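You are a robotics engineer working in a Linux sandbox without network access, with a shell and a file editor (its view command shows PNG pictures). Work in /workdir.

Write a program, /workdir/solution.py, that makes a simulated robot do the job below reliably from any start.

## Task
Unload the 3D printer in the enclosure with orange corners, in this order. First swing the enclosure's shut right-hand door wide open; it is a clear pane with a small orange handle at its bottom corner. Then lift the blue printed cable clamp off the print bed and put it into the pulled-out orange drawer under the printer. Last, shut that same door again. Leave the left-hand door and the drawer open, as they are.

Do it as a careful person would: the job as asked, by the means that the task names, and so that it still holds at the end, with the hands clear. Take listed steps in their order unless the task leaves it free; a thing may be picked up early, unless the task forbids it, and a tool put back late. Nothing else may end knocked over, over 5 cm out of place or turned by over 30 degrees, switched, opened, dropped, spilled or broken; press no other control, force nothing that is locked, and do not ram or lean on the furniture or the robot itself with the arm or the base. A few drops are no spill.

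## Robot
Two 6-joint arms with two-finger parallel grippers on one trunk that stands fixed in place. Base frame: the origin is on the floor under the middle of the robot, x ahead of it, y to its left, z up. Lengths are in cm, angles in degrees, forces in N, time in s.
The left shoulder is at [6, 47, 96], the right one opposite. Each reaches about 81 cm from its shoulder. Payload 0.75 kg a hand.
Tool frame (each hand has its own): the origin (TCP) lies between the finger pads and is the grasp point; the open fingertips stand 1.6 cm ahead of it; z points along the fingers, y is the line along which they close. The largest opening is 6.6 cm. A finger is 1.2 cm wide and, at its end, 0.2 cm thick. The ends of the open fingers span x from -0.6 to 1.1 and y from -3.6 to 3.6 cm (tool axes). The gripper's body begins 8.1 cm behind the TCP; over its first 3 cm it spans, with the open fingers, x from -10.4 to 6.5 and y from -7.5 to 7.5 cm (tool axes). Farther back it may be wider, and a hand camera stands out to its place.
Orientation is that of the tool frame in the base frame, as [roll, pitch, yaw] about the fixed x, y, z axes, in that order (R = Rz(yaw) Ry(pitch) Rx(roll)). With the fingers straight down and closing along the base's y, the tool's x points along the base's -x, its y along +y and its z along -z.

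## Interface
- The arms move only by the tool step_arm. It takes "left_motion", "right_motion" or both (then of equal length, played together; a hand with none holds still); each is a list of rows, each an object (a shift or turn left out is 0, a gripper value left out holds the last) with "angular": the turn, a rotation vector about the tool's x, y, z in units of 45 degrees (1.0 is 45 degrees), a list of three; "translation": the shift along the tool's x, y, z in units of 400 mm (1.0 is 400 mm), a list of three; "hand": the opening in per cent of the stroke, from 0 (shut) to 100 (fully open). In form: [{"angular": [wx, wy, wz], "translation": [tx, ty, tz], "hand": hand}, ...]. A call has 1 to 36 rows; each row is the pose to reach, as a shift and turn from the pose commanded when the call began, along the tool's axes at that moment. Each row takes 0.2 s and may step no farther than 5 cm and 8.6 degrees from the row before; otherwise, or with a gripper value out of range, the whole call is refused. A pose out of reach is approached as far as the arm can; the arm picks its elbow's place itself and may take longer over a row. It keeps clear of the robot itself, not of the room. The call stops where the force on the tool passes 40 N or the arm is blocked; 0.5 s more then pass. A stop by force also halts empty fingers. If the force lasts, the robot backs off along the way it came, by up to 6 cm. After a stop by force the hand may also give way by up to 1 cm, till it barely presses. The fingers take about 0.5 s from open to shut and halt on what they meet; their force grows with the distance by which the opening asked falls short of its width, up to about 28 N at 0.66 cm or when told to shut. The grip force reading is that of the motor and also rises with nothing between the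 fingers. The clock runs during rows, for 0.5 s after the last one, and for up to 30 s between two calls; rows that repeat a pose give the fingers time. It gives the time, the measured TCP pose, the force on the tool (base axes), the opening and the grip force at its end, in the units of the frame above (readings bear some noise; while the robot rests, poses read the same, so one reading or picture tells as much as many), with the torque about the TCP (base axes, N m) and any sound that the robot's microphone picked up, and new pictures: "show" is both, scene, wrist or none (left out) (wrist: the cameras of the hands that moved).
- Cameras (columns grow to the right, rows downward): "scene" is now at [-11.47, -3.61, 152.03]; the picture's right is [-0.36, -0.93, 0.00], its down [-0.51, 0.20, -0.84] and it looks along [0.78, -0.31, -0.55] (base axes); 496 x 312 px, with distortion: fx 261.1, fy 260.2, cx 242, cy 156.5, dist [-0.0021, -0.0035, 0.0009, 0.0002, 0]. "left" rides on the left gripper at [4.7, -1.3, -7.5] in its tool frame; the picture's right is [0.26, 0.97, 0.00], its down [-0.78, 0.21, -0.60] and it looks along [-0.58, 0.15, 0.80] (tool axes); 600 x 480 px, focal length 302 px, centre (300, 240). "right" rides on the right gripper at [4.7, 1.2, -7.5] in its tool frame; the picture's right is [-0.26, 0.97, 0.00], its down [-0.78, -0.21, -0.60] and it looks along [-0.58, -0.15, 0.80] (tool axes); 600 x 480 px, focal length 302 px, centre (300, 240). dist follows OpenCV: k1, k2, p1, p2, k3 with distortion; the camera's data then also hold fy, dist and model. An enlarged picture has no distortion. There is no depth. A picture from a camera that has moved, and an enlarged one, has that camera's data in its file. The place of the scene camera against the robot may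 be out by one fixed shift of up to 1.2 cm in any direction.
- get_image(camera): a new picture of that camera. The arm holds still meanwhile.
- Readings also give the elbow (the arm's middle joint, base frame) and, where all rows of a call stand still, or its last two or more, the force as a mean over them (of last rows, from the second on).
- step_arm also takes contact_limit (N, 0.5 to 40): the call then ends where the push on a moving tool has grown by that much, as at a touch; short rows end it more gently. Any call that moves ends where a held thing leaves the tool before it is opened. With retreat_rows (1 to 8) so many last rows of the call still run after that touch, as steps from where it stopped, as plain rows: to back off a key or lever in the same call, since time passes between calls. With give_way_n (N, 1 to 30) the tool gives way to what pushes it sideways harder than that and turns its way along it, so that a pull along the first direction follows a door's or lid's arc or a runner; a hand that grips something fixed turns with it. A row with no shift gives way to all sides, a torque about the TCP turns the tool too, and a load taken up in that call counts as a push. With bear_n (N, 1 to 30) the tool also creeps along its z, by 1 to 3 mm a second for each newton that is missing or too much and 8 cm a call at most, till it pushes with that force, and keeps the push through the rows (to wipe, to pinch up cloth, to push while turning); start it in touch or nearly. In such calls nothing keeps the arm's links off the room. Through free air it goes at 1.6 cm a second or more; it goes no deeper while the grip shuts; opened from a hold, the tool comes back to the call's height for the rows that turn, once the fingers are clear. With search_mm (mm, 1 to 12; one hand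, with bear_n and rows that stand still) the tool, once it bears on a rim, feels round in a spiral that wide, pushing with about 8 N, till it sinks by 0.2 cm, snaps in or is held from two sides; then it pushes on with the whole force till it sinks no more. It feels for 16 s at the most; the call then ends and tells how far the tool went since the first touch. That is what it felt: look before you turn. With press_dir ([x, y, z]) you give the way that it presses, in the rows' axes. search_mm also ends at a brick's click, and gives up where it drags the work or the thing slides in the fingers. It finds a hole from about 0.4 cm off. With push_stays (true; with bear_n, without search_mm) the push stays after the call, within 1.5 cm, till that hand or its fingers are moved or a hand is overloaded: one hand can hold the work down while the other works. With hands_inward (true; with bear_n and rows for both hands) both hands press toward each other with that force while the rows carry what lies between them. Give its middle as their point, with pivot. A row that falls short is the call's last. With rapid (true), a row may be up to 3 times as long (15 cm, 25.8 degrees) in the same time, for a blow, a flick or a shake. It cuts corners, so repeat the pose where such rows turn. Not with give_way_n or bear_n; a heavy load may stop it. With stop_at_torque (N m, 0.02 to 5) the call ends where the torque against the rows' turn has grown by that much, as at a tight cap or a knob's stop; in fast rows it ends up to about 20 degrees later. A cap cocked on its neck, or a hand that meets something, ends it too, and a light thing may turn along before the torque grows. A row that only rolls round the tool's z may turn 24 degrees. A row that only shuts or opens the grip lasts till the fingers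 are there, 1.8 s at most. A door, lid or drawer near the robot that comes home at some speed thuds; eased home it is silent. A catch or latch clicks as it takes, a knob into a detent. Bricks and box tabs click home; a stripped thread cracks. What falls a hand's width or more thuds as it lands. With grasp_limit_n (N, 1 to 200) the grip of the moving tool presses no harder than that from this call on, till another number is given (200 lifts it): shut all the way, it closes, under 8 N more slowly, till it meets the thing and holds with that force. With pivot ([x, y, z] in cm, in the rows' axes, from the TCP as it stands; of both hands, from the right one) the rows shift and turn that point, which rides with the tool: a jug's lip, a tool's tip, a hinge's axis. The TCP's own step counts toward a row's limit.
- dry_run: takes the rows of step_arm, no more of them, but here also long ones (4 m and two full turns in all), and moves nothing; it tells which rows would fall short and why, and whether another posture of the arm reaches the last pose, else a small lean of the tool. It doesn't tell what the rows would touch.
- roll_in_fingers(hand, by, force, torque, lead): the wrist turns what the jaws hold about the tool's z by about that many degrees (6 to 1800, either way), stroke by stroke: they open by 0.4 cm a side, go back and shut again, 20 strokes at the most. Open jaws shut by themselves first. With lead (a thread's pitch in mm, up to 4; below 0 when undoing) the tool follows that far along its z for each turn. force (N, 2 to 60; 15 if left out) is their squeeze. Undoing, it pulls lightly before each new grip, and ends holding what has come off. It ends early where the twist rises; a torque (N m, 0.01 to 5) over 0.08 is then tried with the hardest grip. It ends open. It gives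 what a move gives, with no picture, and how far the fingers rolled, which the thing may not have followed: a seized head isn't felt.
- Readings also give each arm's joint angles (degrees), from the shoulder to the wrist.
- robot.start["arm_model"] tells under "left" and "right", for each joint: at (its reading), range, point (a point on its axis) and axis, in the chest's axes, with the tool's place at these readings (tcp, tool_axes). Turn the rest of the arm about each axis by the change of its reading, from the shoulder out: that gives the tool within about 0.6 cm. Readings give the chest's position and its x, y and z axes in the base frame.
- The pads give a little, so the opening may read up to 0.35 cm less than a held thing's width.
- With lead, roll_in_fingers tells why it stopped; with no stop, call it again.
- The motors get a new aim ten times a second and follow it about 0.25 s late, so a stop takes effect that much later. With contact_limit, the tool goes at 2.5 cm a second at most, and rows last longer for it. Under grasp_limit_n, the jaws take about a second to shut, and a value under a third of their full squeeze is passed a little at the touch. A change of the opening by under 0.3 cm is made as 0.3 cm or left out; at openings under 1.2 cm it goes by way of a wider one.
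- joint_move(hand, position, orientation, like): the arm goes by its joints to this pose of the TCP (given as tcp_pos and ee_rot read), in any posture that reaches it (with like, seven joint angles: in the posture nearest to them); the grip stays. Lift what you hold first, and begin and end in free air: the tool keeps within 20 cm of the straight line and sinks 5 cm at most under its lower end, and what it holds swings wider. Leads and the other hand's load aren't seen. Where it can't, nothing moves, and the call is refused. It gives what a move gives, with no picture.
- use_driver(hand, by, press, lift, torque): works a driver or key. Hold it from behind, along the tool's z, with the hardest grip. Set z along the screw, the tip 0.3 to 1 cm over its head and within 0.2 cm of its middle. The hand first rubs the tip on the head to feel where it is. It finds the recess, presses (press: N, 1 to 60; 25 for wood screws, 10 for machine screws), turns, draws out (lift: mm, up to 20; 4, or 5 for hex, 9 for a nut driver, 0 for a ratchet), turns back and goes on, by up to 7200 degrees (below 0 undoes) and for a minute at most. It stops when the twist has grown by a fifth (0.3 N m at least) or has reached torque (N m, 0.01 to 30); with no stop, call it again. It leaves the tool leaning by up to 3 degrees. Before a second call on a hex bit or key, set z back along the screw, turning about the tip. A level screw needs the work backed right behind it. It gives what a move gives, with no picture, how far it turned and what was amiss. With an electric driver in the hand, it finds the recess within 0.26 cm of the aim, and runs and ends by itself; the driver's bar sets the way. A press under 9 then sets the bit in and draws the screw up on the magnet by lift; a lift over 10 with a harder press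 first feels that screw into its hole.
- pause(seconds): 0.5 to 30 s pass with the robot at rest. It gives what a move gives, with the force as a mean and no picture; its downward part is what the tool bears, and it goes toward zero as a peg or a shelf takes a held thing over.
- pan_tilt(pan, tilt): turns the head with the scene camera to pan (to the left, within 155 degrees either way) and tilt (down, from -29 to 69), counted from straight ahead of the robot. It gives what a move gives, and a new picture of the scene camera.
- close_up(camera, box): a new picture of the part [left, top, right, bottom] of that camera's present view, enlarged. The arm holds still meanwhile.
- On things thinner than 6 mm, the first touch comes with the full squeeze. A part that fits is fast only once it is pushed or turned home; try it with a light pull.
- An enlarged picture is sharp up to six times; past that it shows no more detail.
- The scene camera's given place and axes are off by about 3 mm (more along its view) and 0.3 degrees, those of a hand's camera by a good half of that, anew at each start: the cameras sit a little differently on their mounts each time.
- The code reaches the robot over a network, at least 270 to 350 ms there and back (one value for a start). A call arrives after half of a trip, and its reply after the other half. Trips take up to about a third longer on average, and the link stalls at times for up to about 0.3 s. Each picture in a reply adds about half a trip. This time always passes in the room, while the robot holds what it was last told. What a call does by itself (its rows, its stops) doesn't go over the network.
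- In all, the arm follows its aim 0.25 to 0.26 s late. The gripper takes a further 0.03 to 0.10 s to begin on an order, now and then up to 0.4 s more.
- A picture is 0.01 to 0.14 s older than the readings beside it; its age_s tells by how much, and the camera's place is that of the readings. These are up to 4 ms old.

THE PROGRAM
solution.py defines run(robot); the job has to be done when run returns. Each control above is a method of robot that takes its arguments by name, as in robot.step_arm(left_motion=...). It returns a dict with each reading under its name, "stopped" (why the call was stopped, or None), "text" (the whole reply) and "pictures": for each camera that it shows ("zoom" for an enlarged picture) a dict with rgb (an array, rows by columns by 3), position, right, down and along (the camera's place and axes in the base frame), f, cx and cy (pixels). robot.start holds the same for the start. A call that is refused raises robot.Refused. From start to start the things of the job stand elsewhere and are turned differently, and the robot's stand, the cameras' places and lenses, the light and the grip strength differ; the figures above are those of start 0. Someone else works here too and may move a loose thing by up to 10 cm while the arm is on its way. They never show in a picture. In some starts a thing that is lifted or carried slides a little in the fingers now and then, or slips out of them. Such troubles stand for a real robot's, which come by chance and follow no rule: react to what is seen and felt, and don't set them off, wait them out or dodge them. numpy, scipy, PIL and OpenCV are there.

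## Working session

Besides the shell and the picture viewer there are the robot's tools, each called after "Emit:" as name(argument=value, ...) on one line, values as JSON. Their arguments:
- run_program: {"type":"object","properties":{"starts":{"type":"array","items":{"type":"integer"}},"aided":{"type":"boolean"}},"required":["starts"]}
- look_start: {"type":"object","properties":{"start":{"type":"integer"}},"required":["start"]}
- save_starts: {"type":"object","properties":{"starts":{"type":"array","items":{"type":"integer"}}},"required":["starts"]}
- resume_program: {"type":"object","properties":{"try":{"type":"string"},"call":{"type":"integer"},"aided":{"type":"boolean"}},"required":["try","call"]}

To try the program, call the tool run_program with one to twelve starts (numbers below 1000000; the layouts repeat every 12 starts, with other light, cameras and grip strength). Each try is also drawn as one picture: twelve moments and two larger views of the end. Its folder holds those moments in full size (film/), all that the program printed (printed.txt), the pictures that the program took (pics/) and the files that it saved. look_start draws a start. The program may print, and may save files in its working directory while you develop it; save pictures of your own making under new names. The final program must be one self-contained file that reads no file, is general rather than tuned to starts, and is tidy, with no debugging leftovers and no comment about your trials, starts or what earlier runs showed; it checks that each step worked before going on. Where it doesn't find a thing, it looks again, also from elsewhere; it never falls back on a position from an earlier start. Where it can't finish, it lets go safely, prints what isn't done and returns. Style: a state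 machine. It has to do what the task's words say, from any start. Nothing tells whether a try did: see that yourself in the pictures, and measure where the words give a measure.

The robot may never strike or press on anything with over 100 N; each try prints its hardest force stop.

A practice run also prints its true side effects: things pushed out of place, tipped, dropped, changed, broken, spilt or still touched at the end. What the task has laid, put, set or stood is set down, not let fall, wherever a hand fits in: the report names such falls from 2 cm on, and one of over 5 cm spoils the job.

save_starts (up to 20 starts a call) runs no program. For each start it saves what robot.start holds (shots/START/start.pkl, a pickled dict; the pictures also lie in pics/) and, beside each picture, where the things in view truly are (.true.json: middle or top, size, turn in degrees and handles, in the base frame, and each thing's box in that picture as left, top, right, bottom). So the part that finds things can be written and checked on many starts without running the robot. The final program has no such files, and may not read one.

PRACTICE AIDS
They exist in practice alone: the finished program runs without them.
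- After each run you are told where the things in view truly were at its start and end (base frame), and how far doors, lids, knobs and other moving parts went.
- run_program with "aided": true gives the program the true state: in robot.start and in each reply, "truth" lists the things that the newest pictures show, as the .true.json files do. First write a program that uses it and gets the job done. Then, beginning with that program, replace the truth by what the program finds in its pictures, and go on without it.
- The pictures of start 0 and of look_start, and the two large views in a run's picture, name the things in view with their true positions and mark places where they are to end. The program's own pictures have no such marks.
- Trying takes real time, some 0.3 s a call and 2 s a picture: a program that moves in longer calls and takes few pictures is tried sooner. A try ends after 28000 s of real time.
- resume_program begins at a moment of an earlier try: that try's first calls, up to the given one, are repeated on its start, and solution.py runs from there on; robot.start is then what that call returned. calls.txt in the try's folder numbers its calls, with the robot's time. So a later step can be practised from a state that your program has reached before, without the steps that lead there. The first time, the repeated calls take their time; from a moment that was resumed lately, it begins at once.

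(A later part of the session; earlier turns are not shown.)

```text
truly, at the end (base frame, cm): orange enclosure right door middle [44.4, 16.1, 114.6], turned to 0.0 degrees (shut 0.0, open 130.0); blue cable clamp middle [38.4, 21.2, 84.0], turned -27.0 degrees; orange tool drawer middle [40.3, 17.6, 84.0], slid to 13.0 (shut 0.0, open 16.0); orange enclosure left door middle [34.1, 52.4, 114.6], turned to 105.0 degrees (shut 0.0, open 130.0); black enclosure left door middle [39.3, -26.1, 123.0], turned to 99.0 degrees (shut 0.0, open 130.0); orange enclosure power button middle [44.0, 52.7, 97.9], slid to -0.0 (shut 0.0, open 0.3); black enclosure printer dial middle [51.9, -44.8, 101.4], turned to -50.0 degrees (shut -50.0, open 50.0); orange enclosure printer dial middle [47.7, 33.4, 96.9], turned to -50.0 degrees (shut -50.0, open 50.0); black enclosure right door middle [49.0, -62.0, 123.0], turned to 0.0 degrees (shut 0.0, open 130.0); black enclosure printer stop key middle [51.3, -57.0, 100.3], slid to -0.0 (shut 0.0, open 0.2); black enclosure printer start key middle [52.8, -57.0, 101.9], slid to -0.0 (shut 0.0, open 0.2); black enclosure power button middle [48.6, -25.0, 102.6], slid to -0.0 (shut 0.0, open 0.3); hex key middle [36.0, 17.8, 83.3], turned -86.0 degrees; stubby screwdriver middle [42.5, 17.8, 84.7], turned -95.0 degrees; orange nozzle drawer middle [53.3, 35.5, 84.0], slid to 0.0 (shut 0.0, open 16.0)
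truly, parts that move: orange enclosure right door turns from 0 (shut) to 130 (open) degrees: 0 at the start, 0 to 128.7 on the way, 0 at the end; orange tool drawer slides from 0 (shut) to 160 (open) mm: 130 at the start, 130 to 130 on the way, 130 at the end; black enclosure left door turns from 0 (shut) to 130 (open) degrees: 99 at the start, 99 to 99 on the way, 99 at the end; orange enclosure left door turns from 0 (shut) to 130 (open) degrees: 105 at the start, 105 to 105 on the way, 105 at the end; black enclosure right door turns from 0 (shut) to 130 (open) degrees: 0 at the start, 0 to 0 on the way, 0 at the end; orange enclosure printer dial turns from -50 (shut) to 50 (open) degrees: -50 at the start, -50 to -50 on the way, -50 at the end; black enclosure printer dial turns from -50 (shut) to 50 (open) degrees: -50 at the start, -50 to -50 on the way, -50 at the end; orange enclosure printer start key slides from 0 (shut) to 2 (open) mm: -0 at the start, -0 to -0 on the way, -0 at the end
126 Setback in PICK_CLAMP: the clamp is no longer where it was
266 Done: the clamp is in the drawer and the door is shut.

start 298: the program ran to its end; ended at 235 s after 87 calls; force stops 0; side effects: none; picture: runs/043_start298/film.png
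truly, at the start (base frame, cm): orange enclosure right door middle [44.4, 16.1, 114.6], turned to 0.0 degrees (shut 0.0, open 130.0); blue cable clamp middle [55.4, 23.9, 100.5], turned 64.0 degrees; orange tool drawer middle [40.3, 17.6, 84.0], slid to 13.0 (shut 0.0, open 16.0); black enclosure left door middle [39.3, -26.1, 123.0], turned to 99.0 degrees (shut 0.0, open 130.0); orange enclosure left door middle [34.1, 52.4, 114.6], turned to 105.0 degrees (shut 0.0, open 130.0); black enclosure right door middle [49.0, -62.0, 123.0], turned to 0.0 degrees (shut 0.0, open 130.0); black enclosure printer dial middle [51.9, -44.8, 101.4], turned to -50.0 degrees (shut -50.0, open 50.0); orange enclosure printer dial middle [47.7, 33.4, 96.9], turned to -50.0 degrees (shut -50.0, open 50.0); orange enclosure printer start key middle [48.6, 21.2, 97.4], slid to -0.0 (shut 0.0, open 0.2); orange enclosure printer stop key middle [47.1, 21.2, 95.8], slid to -0.0 (shut 0.0, open 0.2); black enclosure printer stop key middle [51.3, -57.0, 100.3], slid to -0.0 (shut 0.0, open 0.2); black enclosure printer start key middle [52.8, -57.0, 101.9], slid to -0.0 (shut 0.0, open 0.2); black enclosure power button middle [48.6, -25.0, 102.6], slid to -0.0 (shut 0.0, open 0.3); orange enclosure power button middle [44.0, 52.7, 97.9], slid to -0.0 (shut 0.0, open 0.3); textured steel sheet middle [60.2, 24.9, 99.5], turned -90.0 degrees; orange enclosure print bed middle [61.0, 24.9, 98.9], slid to -15.0 (shut -15.0, open 5.0)
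truly, at the end (base frame, cm): orange enclosure right door middle [44.4, 16.1, 114.6], turned to -0.0 degrees (shut 0.0, open 130.0); blue cable clamp middle [38.2, 16.3, 84.0], turned 26.0 degrees; orange tool drawer middle [40.3, 17.6, 84.0], slid to 13.0 (shut 0.0, open 16.0); orange enclosure left door middle [34.1, 52.4, 114.6], turned to 105.0 degrees (shut 0.0, open 130.0); orange enclosure power button middle [44.0, 52.7, 97.9], slid to -0.0 (shut 0.0, open 0.3); black enclosure left door middle [39.3, -26.1, 123.0], turned to 99.0 degrees (shut 0.0, open 130.0); black enclosure printer dial middle [51.9, -44.8, 101.4], turned to -50.0 degrees (shut -50.0, open 50.0); black enclosure right door middle [49.0, -62.0, 123.0], turned to 0.0 degrees (shut 0.0, open 130.0); black enclosure printer stop key middle [51.3, -57.0, 100.3], slid to -0.0 (shut 0.0, open 0.2); orange enclosure printer dial middle [47.7, 33.4, 96.9], turned to -50.0 degrees (shut -50.0, open 50.0); black enclosure printer start key middle [52.8, -57.0, 101.9], slid to -0.0 (shut 0.0, open 0.2); black enclosure power button middle [48.6, -25.0, 102.6], slid to -0.0 (shut 0.0, open 0.3); hex key middle [36.0, 17.8, 83.3], turned -86.0 degrees
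truly, parts that move: orange enclosure right door turns from 0 (shut) to 130 (open) degrees: 0 at the start, 0 to 129.5 on the way, -0 at the end; orange tool drawer slides from 0 (shut) to 160 (open) mm: 130 at the start, 130 to 130 on the way, 130 at the end; black enclosure left door turns from 0 (shut) to 130 (open) degrees: 99 at the start, 99 to 99 on the way, 99 at the end; orange enclosure left door turns from 0 (shut) to 130 (open) degrees: 105 at the start, 105 to 105 on the way, 105 at the end; black enclosure right door turns from 0 (shut) to 130 (open) degrees: 0 at the start, 0 to 0 on the way, 0 at the end; black enclosure printer dial turns from -50 (shut) to 50 (open) degrees: -50 at the start, -50 to -50 on the way, -50 at the end; orange enclosure printer dial turns from -50 (shut) to 50 (open) degrees: -50 at the start, -50 to -50 on the way, -50 at the end; orange enclosure printer start key slides from 0 (shut) to 2 (open) mm: -0 at the start, -0 to -0 on the way, -0 at the end
234 Done: the clamp is in the drawer and the door is shut.

start 299: the program ran to its end; ended at 254 s after 86 calls; force stops 0; side effects: none; picture: runs/043_start299/film.png
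truly, at the start (base frame, cm): orange enclosure right door middle [44.4, -13.9, 114.6], turned to 0.0 degrees (shut 0.0, open 130.0); blue cable clamp middle [58.7, -2.8, 100.5], turned -90.0 degrees; orange tool drawer middle [40.3, -12.4, 84.0], slid to 13.0 (shut 0.0, open 16.0); orange enclosure left door middle [34.1, 22.4, 114.6], turned to 105.0 degrees (shut 0.0, open 130.0); black enclosure left door middle [39.3, -56.1, 123.0], turned to 99.0 degrees (shut 0.0, open 130.0); orange enclosure power button middle [44.0, 22.7, 97.9], slid to -0.0 (shut 0.0, open 0.3); black enclosure power button middle [48.6, -55.0, 102.6], slid to -0.0 (shut 0.0, open 0.3); pink nozzle label middle [51.4, -52.4, 136.6], turned -90.0 degrees; hex key middle [36.0, -12.2, 83.3], turned -86.0 degrees; stubby screwdriver middle [42.5, -12.2, 84.7], turned -95.0 degrees; filament feed tube middle [70.3, -20.2, 129.8]; orange enclosure printer dial middle [47.7, 3.4, 96.9], turned to -50.0 degrees (shut -50.0, open 50.0); textured steel sheet middle [60.2, -5.1, 99.5], turned -90.0 degrees; orange enclosure print bed middle [61.0, -5.1, 98.9], slid to -15.0 (shut -15.0, open 5.0); orange enclosure print head middle [70.8, -12.8, 125.2], slid to 7.8 (shut -11.0, open 11.0)
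truly, at the end (base frame, cm): orange enclosure right door middle [44.4, -13.9, 114.6], turned to -0.0 degrees (shut 0.0, open 130.0); blue cable clamp middle [38.1, -12.5, 84.0], turned -163.0 degrees; orange tool drawer middle [40.3, -12.4, 84.0], slid to 13.06 (shut 0.0, open 16.0); black enclosure left door middle [39.3, -56.1, 123.0], turned to 99.0 degrees (shut 0.0, open 130.0); orange enclosure left door middle [34.1, 22.4, 114.6], turned to 105.0 degrees (shut 0.0, open 130.0); black enclosure power button middle [48.6, -55.0, 102.6], slid to -0.0 (shut 0.0, open 0.3); orange enclosure power button middle [44.0, 22.7, 97.9], slid to -0.0 (shut 0.0, open 0.3); black enclosure printer dial middle [51.9, -74.8, 101.4], turned to -50.0 degrees (shut -50.0, open 50.0); print spatula middle [52.3, -51.1, 85.2], turned -90.0 degrees
truly, parts that move: orange enclosure right door turns from 0 (shut) to 130 (open) degrees: 0 at the start, 0 to 130 on the way, -0 at the end; orange tool drawer slides from 0 (shut) to 160 (open) mm: 130 at the start, 130 to 130.6 on the way, 130.6 at the end; orange enclosure left door turns from 0 (shut) to 130 (open) degrees: 105 at the start, 105 to 105 on the way, 105 at the end; black enclosure left door turns from 0 (shut) to 130 (open) degrees: 99 at the start, 99 to 99 on the way, 99 at the end; orange enclosure power button slides from 0 (shut) to 3 (open) mm: -0 at the start, -0 to -0 on the way, -0 at the end; black enclosure power button slides from 0 (shut) to 3 (open) mm: -0 at the start, -0 to -0 on the way, -0 at the end; orange enclosure printer dial turns from -50 (shut) to 50 (open) degrees: -50 at the start, -50 to -50 on the way, -50 at the end; orange enclosure print bed slides from -150 (shut) to 50 (open)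 mm: -150 at the start, -150 to -150 on the way, -150 at the end
254 Done: the clamp is in the drawer and the door is shut.

start 300: the program ran to its end; ended at 348 s after 124 calls; force stops 0; side effects: none; picture: runs/043_start300/film.png
truly, at the start (base frame, cm): orange enclosure right door middle [54.4, -8.9, 114.6], turned to 0.0 degrees (shut 0.0, open 130.0); blue cable clamp middle [63.0, 4.1, 100.5], turned -105.0 degrees; orange tool drawer middle [50.3, -7.4, 84.0], slid to 13.0 (shut 0.0, open 16.0); orange enclosure left door middle [44.1, 27.4, 114.6], turned to 105.0 degrees (shut 0.0, open 130.0); orange enclosure power button middle [54.0, 27.7, 97.9], slid to -0.0 (shut 0.0, open 0.3); hex key middle [46.0, -7.2, 83.3], turned -86.0 degrees; orange enclosure printer stop key middle [57.1, -3.8, 95.8], slid to -0.0 (shut 0.0, open 0.2); orange enclosure printer start key middle [58.6, -3.8, 97.4], slid to -0.0 (shut 0.0, open 0.2); stubby screwdriver middle [52.5, -7.2, 84.7], turned -95.0 degrees; black enclosure left door middle [49.3, -51.1, 123.0], turned to 99.0 degrees (shut 0.0, open 130.0); orange enclosure printer dial middle [57.7, 8.4, 96.9], turned to -50.0 degrees (shut -50.0, open 50.0)
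truly, at the end (base frame, cm): orange enclosure right door middle [54.4, -8.9, 114.6], turned to -0.0 degrees (shut 0.0, open 130.0); blue cable clamp middle [48.2, -3.8, 84.0], turned -26.0 degrees; orange tool drawer middle [50.3, -7.4, 84.0], slid to 13.0 (shut 0.0, open 16.0); black enclosure left door middle [49.3, -51.1, 123.0], turned to 99.0 degrees (shut 0.0, open 130.0); orange enclosure left door middle [44.1, 27.4, 114.6], turned to 105.0 degrees (shut 0.0, open 130.0); black enclosure power button middle [58.6, -50.0, 102.6], slid to -0.0 (shut 0.0, open 0.3); orange enclosure power button middle [54.0, 27.7, 97.9], slid to -0.0 (shut 0.0, open 0.3)
truly, parts that move: orange enclosure right door turns from 0 (shut) to 130 (open) degrees: 0 at the start, 0 to 129.2 on the way, -0 at the end; orange tool drawer slides from 0 (shut) to 160 (open) mm: 130 at the start, 130 to 130 on the way, 130 at the end; orange enclosure left door turns from 0 (shut) to 130 (open) degrees: 105 at the start, 105 to 105 on the way, 105 at the end; orange enclosure power button slides from 0 (shut) to 3 (open) mm: -0 at the start, -0 to -0 on the way, -0 at the end; orange enclosure printer stop key slides from 0 (shut) to 2 (open) mm: -0 at the start, -0 to -0 on the way, -0 at the end; orange enclosure printer start key slides from 0 (shut) to 2 (open) mm: -0 at the start, -0 to -0 on the way, -0 at the end; black enclosure left door turns from 0 (shut) to 130 (open) degrees: 99 at the start, 99 to 99 on the way, 99 at the end; orange enclosure printer dial turns from -50 (shut) to 50 (open) degrees: -50 at the start, -50 to -50 on the way, -50 at the end
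124 Setback in PICK_CLAMP: the clamp is no longer where it was
348 Done: the clamp is in the drawer and the door is shut.

start 301: the program ran to its end; ended at 255 s after 95 calls; force stops 0; side effects: none; picture: runs/043_start301/film.png
truly, at the start (base frame, cm): orange enclosure right door middle [49.4, 21.1, 114.6], turned to 0.0 degrees (shut 0.0, open 130.0); blue cable clamp middle [63.2, 23.1, 100.5], turned -140.0 degrees; orange tool drawer middle [45.3, 22.6, 84.0], slid to 13.0 (shut 0.0, open 16.0); orange enclosure left door middle [39.1, 57.4, 114.6], turned to 105.0 degrees (shut 0.0, open 130.0); black enclosure right door middle [54.0, -57.0, 123.0], turned to 0.0 degrees (shut 0.0, open 130.0); orange enclosure printer dial middle [52.7, 38.4, 96.9], turned to -50.0 degrees (shut -50.0, open 50.0); orange enclosure power button middle [49.0, 57.7, 97.9], slid to -0.0 (shut 0.0, open 0.3); black enclosure left door middle [44.3, -21.1, 123.0], turned to 99.0 degrees (shut 0.0, open 130.0); black enclosure printer stop key middle [56.3, -52.0, 100.3], slid to -0.0 (shut 0.0, open 0.2); black enclosure printer dial middle [56.9, -39.8, 101.4], turned to -50.0 degrees (shut -50.0, open 50.0); black enclosure printer start key middle [57.8, -52.0, 101.9], slid to -0.0 (shut 0.0, open 0.2); black enclosure power button middle [53.6, -20.0, 102.6], slid to -0.0 (shut 0.0, open 0.3); textured steel sheet middle [65.2, 29.9, 99.5], turned -90.0 degrees; orange enclosure print bed middle [66.0, 29.9, 98.9], slid to -15.0 (shut -15.0, open 5.0); hex key middle [41.0, 22.8, 83.3], turned -86.0 degrees; stubby screwdriver middle [47.5, 22.8, 84.7], turned -95.0 degrees
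truly, at the end (base frame, cm): orange enclosure right door middle [49.4, 21.1, 114.6], turned to -0.0 degrees (shut 0.0, open 130.0); blue cable clamp middle [43.1, 23.3, 84.0], turned -161.0 degrees; orange tool drawer middle [45.1, 22.6, 84.0], slid to 13.18 (shut 0.0, open 16.0); orange enclosure left door middle [39.1, 57.4, 114.6], turned to 105.0 degrees (shut 0.0, open 130.0); orange enclosure power button middle [49.0, 57.7, 97.9], slid to -0.0 (shut 0.0, open 0.3); black enclosure left door middle [44.3, -21.1, 123.0], turned to 99.0 degrees (shut 0.0, open 130.0); black enclosure right door middle [54.0, -57.0, 123.0], turned to 0.0 degrees (shut 0.0, open 130.0); black enclosure printer stop key middle [56.3, -52.0, 100.3], slid to -0.0 (shut 0.0, open 0.2); black enclosure printer dial middle [56.9, -39.8, 101.4], turned to -50.0 degrees (shut -50.0, open 50.0); black enclosure printer start key middle [57.8, -52.0, 101.9], slid to -0.0 (shut 0.0, open 0.2); hex key middle [40.9, 22.8, 83.3], turned -86.0 degrees; black enclosure power button middle [53.6, -20.0, 102.6], slid to -0.0 (shut 0.0, open 0.3)
truly, parts that move: orange enclosure right door turns from 0 (shut) to 130 (open) degrees: 0 at the start, 0 to 127.4 on the way, -0 at the end; orange tool drawer slides from 0 (shut) to 160 (open) mm: 130 at the start, 130 to 131.8 on the way, 131.8 at the end; orange enclosure left door turns from 0 (shut) to 130 (open) degrees: 105 at the start, 105 to 105 on the way, 105 at the end; black enclosure right door turns from 0 (shut) to 130 (open) degrees: 0 at the start, 0 to 0 on the way, 0 at the end; orange enclosure printer dial turns from -50 (shut) to 50 (open) degrees: -50 at the start, -50 to -50 on the way, -50 at the end; orange enclosure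 power button slides from 0 (shut) to 3 (open) mm: -0 at the start, -0 to -0 on the way, -0 at the end; black enclosure left door turns from 0 (shut) to 130 (open) degrees: 99 at the start, 99 to 99 on the way, 99 at the end; black enclosure printer stop key slides from 0 (shut) to 2 (open) mm: -0 at the start, -0 to -0 on the way, -0 at the end
122 Setback in PICK_CLAMP: the clamp is no longer where it was
254 Done: the clamp is in the drawer and the door is shut.

start 302: the program ran to its end; ended at 297 s after 107 calls; force stops 0; side effects: none; picture: runs/043_start302/film.png
truly, at the start (base frame, cm): orange enclosure right door middle [49.4, -8.9, 114.6], turned to 0.0 degrees (shut 0.0, open 130.0); blue cable clamp middle [58.0, 8.4, 100.5], turned -108.0 degrees; orange tool drawer middle [45.3, -7.4, 84.0], slid to 13.0 (shut 0.0, open 16.0); orange enclosure left door middle [39.1, 27.4, 114.6], turned to 105.0 degrees (shut 0.0, open 130.0); orange enclosure power button middle [49.0, 27.7, 97.9], slid to -0.0 (shut 0.0, open 0.3); black enclosure left door middle [44.3, -51.1, 123.0], turned to 99.0 degrees (shut 0.0, open 130.0); hex key middle [41.0, -7.2, 83.3], turned -86.0 degrees; stubby screwdriver middle [47.5, -7.2, 84.7], turned -95.0 degrees; orange enclosure printer dial middle [52.7, 8.4, 96.9], turned to -50.0 degrees (shut -50.0, open 50.0); black enclosure power button middle [53.6, -50.0, 102.6], slid to -0.0 (shut 0.0, open 0.3); textured steel sheet middle [65.2, -0.1, 99.5], turned -90.0 degrees; pink nozzle label middle [56.4, -47.4, 136.6], turned -90.0 degrees; orange enclosure print bed middle [66.0, -0.1, 98.9], slid to -15.0 (shut -15.0, open 5.0)
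truly, at the end (base frame, cm): orange enclosure right door middle [49.4, -8.9, 114.6], turned to -0.0 degrees (shut 0.0, open 130.0); blue cable clamp middle [43.1, -6.6, 84.0], turned -163.0 degrees; orange tool drawer middle [45.2, -7.4, 84.0], slid to 13.09 (shut 0.0, open 16.0); black enclosure left door middle [44.3, -51.1, 123.0], turned to 99.0 degrees (shut 0.0, open 130.0); orange enclosure left door middle [39.1, 27.4, 114.6], turned to 105.0 degrees (shut 0.0, open 130.0); black enclosure power button middle [53.6, -50.0, 102.6], slid to -0.0 (shut 0.0, open 0.3); orange enclosure power button middle [49.0, 27.7, 97.9], slid to -0.0 (shut 0.0, open 0.3); pink nozzle label middle [56.4, -47.4, 136.6], turned -90.0 degrees; black enclosure printer dial middle [56.8, -69.8, 101.4], turned to -50.0 degrees (shut -50.0, open 50.0)
truly, parts that move: orange enclosure right door turns from 0 (shut) to 130 (open) degrees: 0 at the start, 0 to 127.5 on the way, -0 at the end; orange tool drawer slides from 0 (shut) to 160 (open) mm: 130 at the start, 130 to 130.9 on the way, 130.9 at the end; orange enclosure left door turns from 0 (shut) to 130 (open) degrees: 105 at the start, 105 to 105 on the way, 105 at the end; orange enclosure power button slides from 0 (shut) to 3 (open) mm: -0 at the start, -0 to -0 on the way, -0 at the end; black enclosure left door turns from 0 (shut) to 130 (open) degrees: 99 at the start, 99 to 99 on the way, 99 at the end; orange enclosure printer dial turns from -50 (shut) to 50 (open) degrees: -50 at the start, -50 to -50 on the way, -50 at the end; black enclosure power button slides from 0 (shut) to 3 (open) mm: -0 at the start, -0 to -0 on the way, -0 at the end; orange enclosure print bed slides from -150 (shut) to 50 (open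) mm: -150 at the start, -150 to -150 on the way, -150 at the end
139 The clamp has slid in the fingers; it is set down to be taken afresh.
296 Done: the clamp is in the drawer and the door is shut.

start 303: the program ran to its end; ended at 220 s after 78 calls; force stops 0; side effects: clamp was dropped, not set down; blue cable clamp was let fall 20 cm into its place; picture: runs/043_start303/film.png
truly, at the start (base frame, cm): orange enclosure right door middle [49.4, -8.9, 114.6], turned to 0.0 degrees (shut 0.0, open 130.0); blue cable clamp middle [58.9, -4.6, 100.5], turned -43.0 degrees; orange tool drawer middle [45.3, -7.4, 84.0], slid to 13.0 (shut 0.0, open 16.0); orange enclosure left door middle [39.1, 27.4, 114.6], turned to 105.0 degrees (shut 0.0, open 130.0); orange enclosure power button middle [49.0, 27.7, 97.9], slid to -0.0 (shut 0.0, open 0.3); black enclosure left door middle [44.3, -51.1, 123.0], turned to 99.0 degrees (shut 0.0, open 130.0); hex key middle [41.0, -7.2, 83.3], turned -86.0 degrees; stubby screwdriver middle [47.5, -7.2, 84.7], turned -95.0 degrees; orange enclosure printer dial middle [52.7, 8.4, 96.9], turned to -50.0 degrees (shut -50.0, open 50.0); black enclosure power button middle [53.6, -50.0, 102.6], slid to -0.0 (shut 0.0, open 0.3); textured steel sheet middle [65.2, -0.1, 99.5], turned -90.0 degrees; pink nozzle label middle [56.4, -47.4, 136.6], turned -90.0 degrees; orange enclosure print bed middle [66.0, -0.1, 98.9], slid to -15.0 (shut -15.0, open 5.0)
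truly, at the end (base frame, cm): orange enclosure right door middle [49.4, -8.9, 114.6], turned to -0.0 degrees (shut 0.0, open 130.0); blue cable clamp middle [41.1, -0.6, 84.3], turned 92.0 degrees; orange tool drawer middle [45.3, -7.4, 84.0], slid to 13.0 (shut 0.0, open 16.0); black enclosure left door middle [44.3, -51.1, 123.0], turned to 99.0 degrees (shut 0.0, open 130.0); orange enclosure left door middle [39.1, 27.4, 114.6], turned to 105.0 degrees (shut 0.0, open 130.0); black enclosure power button middle [53.6, -50.0, 102.6], slid to -0.0 (shut 0.0, open 0.3); orange enclosure power button middle [49.0, 27.7, 97.9], slid to -0.0 (shut 0.0, open 0.3); pink nozzle label middle [56.4, -47.4, 136.6], turned -90.0 degrees; black enclosure printer dial middle [56.8, -69.8, 101.4], turned to -50.0 degrees (shut -50.0, open 50.0)
truly, parts that move: orange enclosure right door turns from 0 (shut) to 130 (open) degrees: 0 at the start, 0 to 125.9 on the way, -0 at the end; orange tool drawer slides from 0 (shut) to 160 (open) mm: 130 at the start, 130 to 130 on the way, 130 at the end; orange enclosure left door turns from 0 (shut) to 130 (open) degrees: 105 at the start, 105 to 105 on the way, 105 at the end; orange enclosure power button slides from 0 (shut) to 3 (open) mm: -0 at the start, -0 to -0 on the way, -0 at the end; black enclosure left door turns from 0 (shut) to 130 (open) degrees: 99 at the start, 99 to 99 on the way, 99 at the end; orange enclosure printer dial turns from -50 (shut) to 50 (open) degrees: -50 at the start, -50 to -50 on the way, -50 at the end; black enclosure power button slides from 0 (shut) to 3 (open) mm: -0 at the start, -0 to -0 on the way, -0 at the end; orange enclosure print bed slides from -150 (shut) to 50 (open) mm: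 -150 at the start, -150 to -150 on the way, -150 at the end
134 Setback in STOW_CLAMP: the right arm stopped in row 6 (right hand): the held thing left the tool; the commanded pose is now the measured one
220 Done: the clamp is in the drawer and the door is shut.

start 304: the program ran to its end; ended at 250 s after 88 calls; force stops 0; side effects: none; picture: runs/043_start304/film.png
truly, at the start (base frame, cm): orange enclosure right door middle [44.4, 16.1, 114.6], turned to 0.0 degrees (shut 0.0, open 130.0); blue cable clamp middle [61.5, 33.4, 100.5], turned -154.0 degrees; orange tool drawer middle [40.3, 17.6, 84.0], slid to 13.0 (shut 0.0, open 16.0); orange enclosure left door middle [34.1, 52.4, 114.6], turned to 105.0 degrees (shut 0.0, open 130.0); black enclosure left door middle [39.3, -26.1, 123.0], turned to 99.0 degrees (shut 0.0, open 130.0); black enclosure right door middle [49.0, -62.0, 123.0], turned to 0.0 degrees (shut 0.0, open 130.0); black enclosure printer dial middle [51.9, -44.8, 101.4], turned to -50.0 degrees (shut -50.0, open 50.0); orange enclosure printer dial middle [47.7, 33.4, 96.9], turned to -50.0 degrees (shut -50.0, open 50.0); black enclosure printer stop key middle [51.3, -57.0, 100.3], slid to -0.0 (shut 0.0, open 0.2); black enclosure printer start key middle [52.8, -57.0, 101.9], slid to -0.0 (shut 0.0, open 0.2); orange enclosure printer start key middle [48.6, 21.2, 97.4], slid to -0.0 (shut 0.0, open 0.2); orange enclosure printer stop key middle [47.1, 21.2, 95.8], slid to -0.0 (shut 0.0, open 0.2); black enclosure power button middle [48.6, -25.0, 102.6], slid to -0.0 (shut 0.0, open 0.3); orange enclosure power button middle [44.0, 52.7, 97.9], slid to -0.0 (shut 0.0, open 0.3); hex key middle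 [36.0, 17.8, 83.3], turned -86.0 degrees; textured steel sheet middle [60.2, 24.9, 99.5], turned -90.0 degrees
truly, at the end (base frame, cm): orange enclosure right door middle [44.4, 16.1, 114.6], turned to -0.0 degrees (shut 0.0, open 130.0); blue cable clamp middle [38.3, 17.6, 84.0], turned -154.0 degrees; orange tool drawer middle [40.3, 17.6, 84.0], slid to 13.0 (shut 0.0, open 16.0); orange enclosure left door middle [34.1, 52.4, 114.6], turned to 105.0 degrees (shut 0.0, open 130.0); orange enclosure power button middle [44.0, 52.7, 97.9], slid to -0.0 (shut 0.0, open 0.3); black enclosure left door middle [39.3, -26.1, 123.0], turned to 99.0 degrees (shut 0.0, open 130.0); black enclosure printer dial middle [51.9, -44.8, 101.4], turned to -50.0 degrees (shut -50.0, open 50.0); black enclosure right door middle [49.0, -62.0, 123.0], turned to 0.0 degrees (shut 0.0, open 130.0); orange enclosure printer dial middle [47.7, 33.4, 96.9], turned to -50.0 degrees (shut -50.0, open 50.0); black enclosure printer stop key middle [51.3, -57.0, 100.3], slid to -0.0 (shut 0.0, open 0.2); black enclosure printer start key middle [52.8, -57.0, 101.9], slid to -0.0 (shut 0.0, open 0.2); black enclosure power button middle [48.6, -25.0, 102.6], slid to -0.0 (shut 0.0, open 0.3); hex key middle [36.0, 17.8, 83.3], turned -86.0 degrees; orange nozzle drawer middle [53.3, 35.5, 84.0], slid to 0.0 (shut 0.0, open 16.0)
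truly, parts that move: orange enclosure right door turns from 0 (shut) to 130 (open) degrees: 0 at the start, 0 to 130 on the way, -0 at the end; orange tool drawer slides from 0 (shut) to 160 (open) mm: 130 at the start, 130 to 130 on the way, 130 at the end; orange enclosure left door turns from 0 (shut) to 130 (open) degrees: 105 at the start, 105 to 105 on the way, 105 at the end; black enclosure left door turns from 0 (shut) to 130 (open) degrees: 99 at the start, 99 to 99 on the way, 99 at the end; black enclosure right door turns from 0 (shut) to 130 (open) degrees: 0 at the start, 0 to 0 on the way, 0 at the end; black enclosure printer dial turns from -50 (shut) to 50 (open) degrees: -50 at the start, -50 to -50 on the way, -50 at the end; orange enclosure printer dial turns from -50 (shut) to 50 (open) degrees: -50 at the start, -50 to -50 on the way, -50 at the end; black enclosure printer stop key slides from 0 (shut) to 2 (open) mm: -0 at the start, -0 to -0 on the way, -0 at the end
249 Done: the clamp is in the drawer and the door is shut.

start 305: the program ran to its end; ended at 234 s after 83 calls; force stops 0; side effects: none; picture: runs/043_start305/film.png
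truly, at the start (base frame, cm): orange enclosure right door middle [49.4, -8.9, 114.6], turned to 0.0 degrees (shut 0.0, open 130.0); blue cable clamp middle [55.9, 6.4, 100.5], turned -127.0 degrees; orange tool drawer middle [45.3, -7.4, 84.0], slid to 13.0 (shut 0.0, open 16.0); orange enclosure left door middle [39.1, 27.4, 114.6], turned to 105.0 degrees (shut 0.0, open 130.0); orange enclosure power button middle [49.0, 27.7, 97.9], slid to -0.0 (shut 0.0, open 0.3); orange enclosure printer stop key middle [52.1, -3.8, 95.8], slid to -0.0 (shut 0.0, open 0.2); orange enclosure printer start key middle [53.6, -3.8, 97.4], slid to -0.0 (shut 0.0, open 0.2); hex key middle [41.0, -7.2, 83.3], turned -86.0 degrees; stubby screwdriver middle [47.5, -7.2, 84.7], turned -95.0 degrees; orange enclosure printer dial middle [52.7, 8.4, 96.9], turned to -50.0 degrees (shut -50.0, open 50.0); black enclosure left door middle [44.3, -51.1, 123.0], turned to 99.0 degrees (shut 0.0, open 130.0)
truly, at the end (base frame, cm): orange enclosure right door middle [49.4, -8.9, 114.6], turned to 0.0 degrees (shut 0.0, open 130.0); blue cable clamp middle [43.7, -7.9, 84.0], turned -163.0 degrees; orange tool drawer middle [45.3, -7.4, 84.0], slid to 13.0 (shut 0.0, open 16.0); black enclosure left door middle [44.3, -51.1, 123.0], turned to 99.0 degrees (shut 0.0, open 130.0); orange enclosure left door middle [39.1, 27.4, 114.6], turned to 105.0 degrees (shut 0.0, open 130.0); black enclosure power button middle [53.6, -50.0, 102.6], slid to -0.0 (shut 0.0, open 0.3); orange enclosure power button middle [49.0, 27.7, 97.9], slid to -0.0 (shut 0.0, open 0.3); pink nozzle label middle [56.4, -47.4, 136.6], turned -90.0 degrees; black enclosure printer dial middle [56.9, -69.8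, 101.4], turned to -50.0 degrees (shut -50.0, open 50.0)
truly, parts that move: orange enclosure right door turns from 0 (shut) to 130 (open) degrees: 0 at the start, 0 to 127.9 on the way, 0 at the end; orange tool drawer slides from 0 (shut) to 160 (open) mm: 130 at the start, 130 to 130 on the way, 130 at the end; orange enclosure left door turns from 0 (shut) to 130 (open) degrees: 105 at the start, 105 to 105 on the way, 105 at the end; orange enclosure power button slides from 0 (shut) to 3 (open) mm: -0 at the start, -0 to -0 on the way, -0 at the end; orange enclosure printer stop key slides from 0 (shut) to 2 (open) mm: -0 at the start, -0 to -0 on the way, -0 at the end; orange enclosure printer start key slides from 0 (shut) to 2 (open) mm: -0 at the start, -0 to -0 on the way, -0 at the end; orange enclosure printer dial turns from -50 (shut) to 50 (open) degrees: -50 at the start, -50 to -50 on the way, -50 at the end; black enclosure left door turns from 0 (shut) to 130 (open) degrees: 99 at the start, 99 to 99 on the way, 99 at the end
233 Done: the clamp is in the drawer and the door is shut.
```

```bash
cd /workdir; ls runs | tail -20; grep -h seat runs/043*/log.txt | head -30; echo; cat runs/043_start303/printed.txt; echo; tail -60 runs/043_start303/log.txt | cut -c1-220
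```

```text
035_start293
036_start293
037_start293
038_start293
039_start293
040_start293
041_start293
042_start293
043_start294
043_start295
043_start296
043_start297
043_start298
043_start299
043_start300
043_start301
043_start302
043_start303
043_start304
043_start305
  142   seat 24 25 iou 0.96 area 6456 6559 
  202   seat 33 34 iou 0.95 area 6014 6061 
  197   seat 32 33 iou 0.94 area 5637 5619 
  163   seat 33 34 iou 0.95 area 6209 6180 
  137   seat 23 24 iou 0.95 area 7505 7736 
  152   seat 23 24 iou 0.96 area 6597 6473 
  247   seat 50 51 iou 0.89 area 5059 5387 
  155   seat 33 34 iou 0.92 area 7163 7620 
  139   seat 25 26 iou 0.35 area 6164 2848 
  188   seat 36 37 iou 0.47 area 4089 3147 
  131   seat 23 24 iou 0.93 area 4960 4798 
  145   seat 24 25 iou 0.82 area 9663 8920 
  134   seat 25 26 iou 0.81 area 3567 3424 

134 Setback in STOW_CLAMP: the right arm stopped in row 6 (right hand): the held thing left the tool; the commanded pose is now the measured one
220 Done: the clamp is in the drawer and the door is shut.

  124   fit 21 [ 0.08  0.23 -0.06  0.09 -0.06  0.13] 47 0.85
  124   calib site [ 49.75 -19.31  92.8    0.28] off [-0.42 -0.23 -0.1   3.1  -1.2   1.36] mount [-0.08  0.06 -0.04 -0.09  0.07  0.07] chi 12.3
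  124   fit 22 [ 0.01 -0.28  0.1   0.   -0.    0.18] 54 0.64
  124   clamp [ 9.41 15.57  6.62 48.47] -> [ 9.42 15.28  6.73 48.65] overlap 0.74 -> 0.84 
  126   r p=[ 7.61 13.92  8.74] miss=[0.03 0.08 0.08] e=46 up=1 trim=[-0.03 -0.02  0.14] F=[1. 4. 6.] w=6.59 T
  128   grip 0 -> 2.48 
  128 == LIFT_CLAMP 
  131   r p=[ 6.79 13.73 13.59] miss=[-0.06  0.17  0.02] e=35 up=1 trim=[ 0.03 -0.19  0.14] F=[-13. -12.  -4.] w=2.48 
  131   seat 23 24 iou 0.93 area 4960 4798 
  131 == STOW_CLAMP 
  131   route 9 len 42 gap 2.1 cpu 0.2
  134 STOP stopped in row 6 (right hand): the held thing left the tool; the commanded pose is now the measured one
  134   r p=[-3.92 16.21 10.72] miss=[ 3.11  1.96 10.26] e=56 up=0 trim=[0. 0. 0.] F=[7. 8. 6.] w=0.0 
  134 PRINT Setback in STOW_CLAMP: the right arm stopped in row 6 (right hand): the held thing left the tool; the commanded pose is now the measured one
  134 == RECOVER 
  136   grip 1.5 -> 1.52 
  136   setting 25 125.01
  136   fit 26 [-0.01  0.   -0.02  0.   -0.    0.41] 35 0.65
  136   door 125.4 
  136   route 14 len 128 gap 3.3 cpu 0.3
  144   r p=[-29.23 -27.73  19.07] miss=[-0.03 -0.19 -0.15] e=115 up=0 trim=[0.05 0.18 0.16] F=[ 7.  2. 10.] w=1.52 
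  144   setting 27 125.0
  144   fit 28 [-0.01  0.   -0.02  0.   -0.    0.42] 35 0.65
  144   door 125.4 
  144 == FIND_CLAMP 
  144   sightings 29 [array([-6.29, 19.19, -9.9 ])]
  144   fit 30 [ 0.17 -0.08  0.    0.   -0.    2.27] 15 0.14
  144   clamp [-6.29 19.19 -9.9   0.  ] -> [-6.13 19.11 -9.9   2.27] overlap 0.41 -> 0.41 
  144 == SWING_BACK 
  144   swing right [[-27.0, 15.0, 0.0, 6.0], [0.0, 15.0, 0.0, 6.0]] 2.24 cpu 0.7
  149   grip 6.6 -> 6.59 
  149   route 10 len 113 gap 2.6 cpu 0.3
  156   r p=[-21.53 -15.23   6.1 ] miss=[-0.02  0.07  0.1 ] e=167 up=1 trim=[0.07 0.11 0.07] F=[ 4. -2.  7.] w=6.59 
  160   r p=[-16.5  -11.67   6.02] miss=[0.13 0.15 0.02] e=158 up=1 trim=[-0.05 -0.04  0.04] F=[-8. -8.  2.] w=6.59 
  162   grip 2.8 -> 2.81 
  175   r p=[-16.78  11.63   5.64] miss=[-0.07 -0.07 -0.36] e=73 up=1 trim=[-0.05 -0.04  0.04] F=[ -4. -19.   1.] w=2.81 T
  177   grip 6.6 -> 6.59 
  180   r p=[-21.67  15.12   5.64] miss=[ 0.03  0.08 -0.36] e=63 up=1 trim=[-0.08 -0.12  0.4 ] F=[ -1. -23.   1.] w=6.59 
  180   setting 31 56.15
  180   fit 32 [-0.   -0.01 -0.    0.   -0.    1.54] 19 0.9
  180   door 57.7 
  180 == PRESS_HOME 
  180   swing right [[-30.0, 15.0, -90.0, 4.0], [0.0, 15.0, -90.0, 4.0]] 2.26 cpu 0.1
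  183   grip 0.0 -> 0.0 
  183   route 12 len 131 gap 2.3 cpu 0.3
  193   r p=[-19.95   6.02   4.58] miss=[-0.21 -0.18  0.17] e=140 up=0 trim=[0.12 0.07 0.24] F=[ 2. 15. -8.] w=0.0 
  195   r p=[-18.26   8.66   4.42] miss=[-0.03  0.1   0.01] e=134 up=1 trim=[ 0.15 -0.02  0.23] F=[ -5. -11.   4.] w=0.0 
  202   r p=[-4.11 18.81  4.27] miss=[ 0.2  -0.13 -0.14] e=80 up=1 trim=[ 0.15 -0.02  0.23] F=[ -8. -18.   2.] w=0.0 T
  207   r p=[-2.3  19.3   4.05] miss=[-0.32  0.07 -0.36] e=73 up=1 trim=[ 0.15 -0.02  0.23] F=[-18. -25.   3.] w=0.0 T
  208   r p=[-2.1  19.48  4.17] miss=[-0.46  0.23 -0.25] e=71 up=1 trim=[ 0.15 -0.02  0.23] F=[-20. -23.  -2.] w=0.0 T4.0
  210 SOUND ['heard: click'] {'heard': 'click'}
  210   r p=[-1.89 19.53  4.27] miss=[-0.25  0.28 -0.14] e=71 up=1 trim=[ 0.15 -0.02  0.23] F=[-21. -26.  -3.] w=0.0 T7.0
  210   grip 0.0 -> 0.0 
  212   r p=[-5.46 19.2   4.28] miss=[ 0.18 -0.05 -0.13] e=77 up=0 trim=[-0.04  0.03  0.27] F=[ 9. 20. -5.] w=0.0 
  212   route 11 len 156 gap 2.1 cpu 0.3
  220   r p=[-29.35 -27.57  19.31] miss=[-0.14 -0.03  0.09] e=115 up=0 trim=[0.12 0.05 0.2 ] F=[ 4.  0. -4.] w=0.0 
  220   setting 33 0.31
  220   fit 34 [ 0.    0.    0.   -0.   -0.   -0.32] 46 0.88
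  220   door 0.0 
  220 PRINT Done: the clamp is in the drawer and the door is shut.
```

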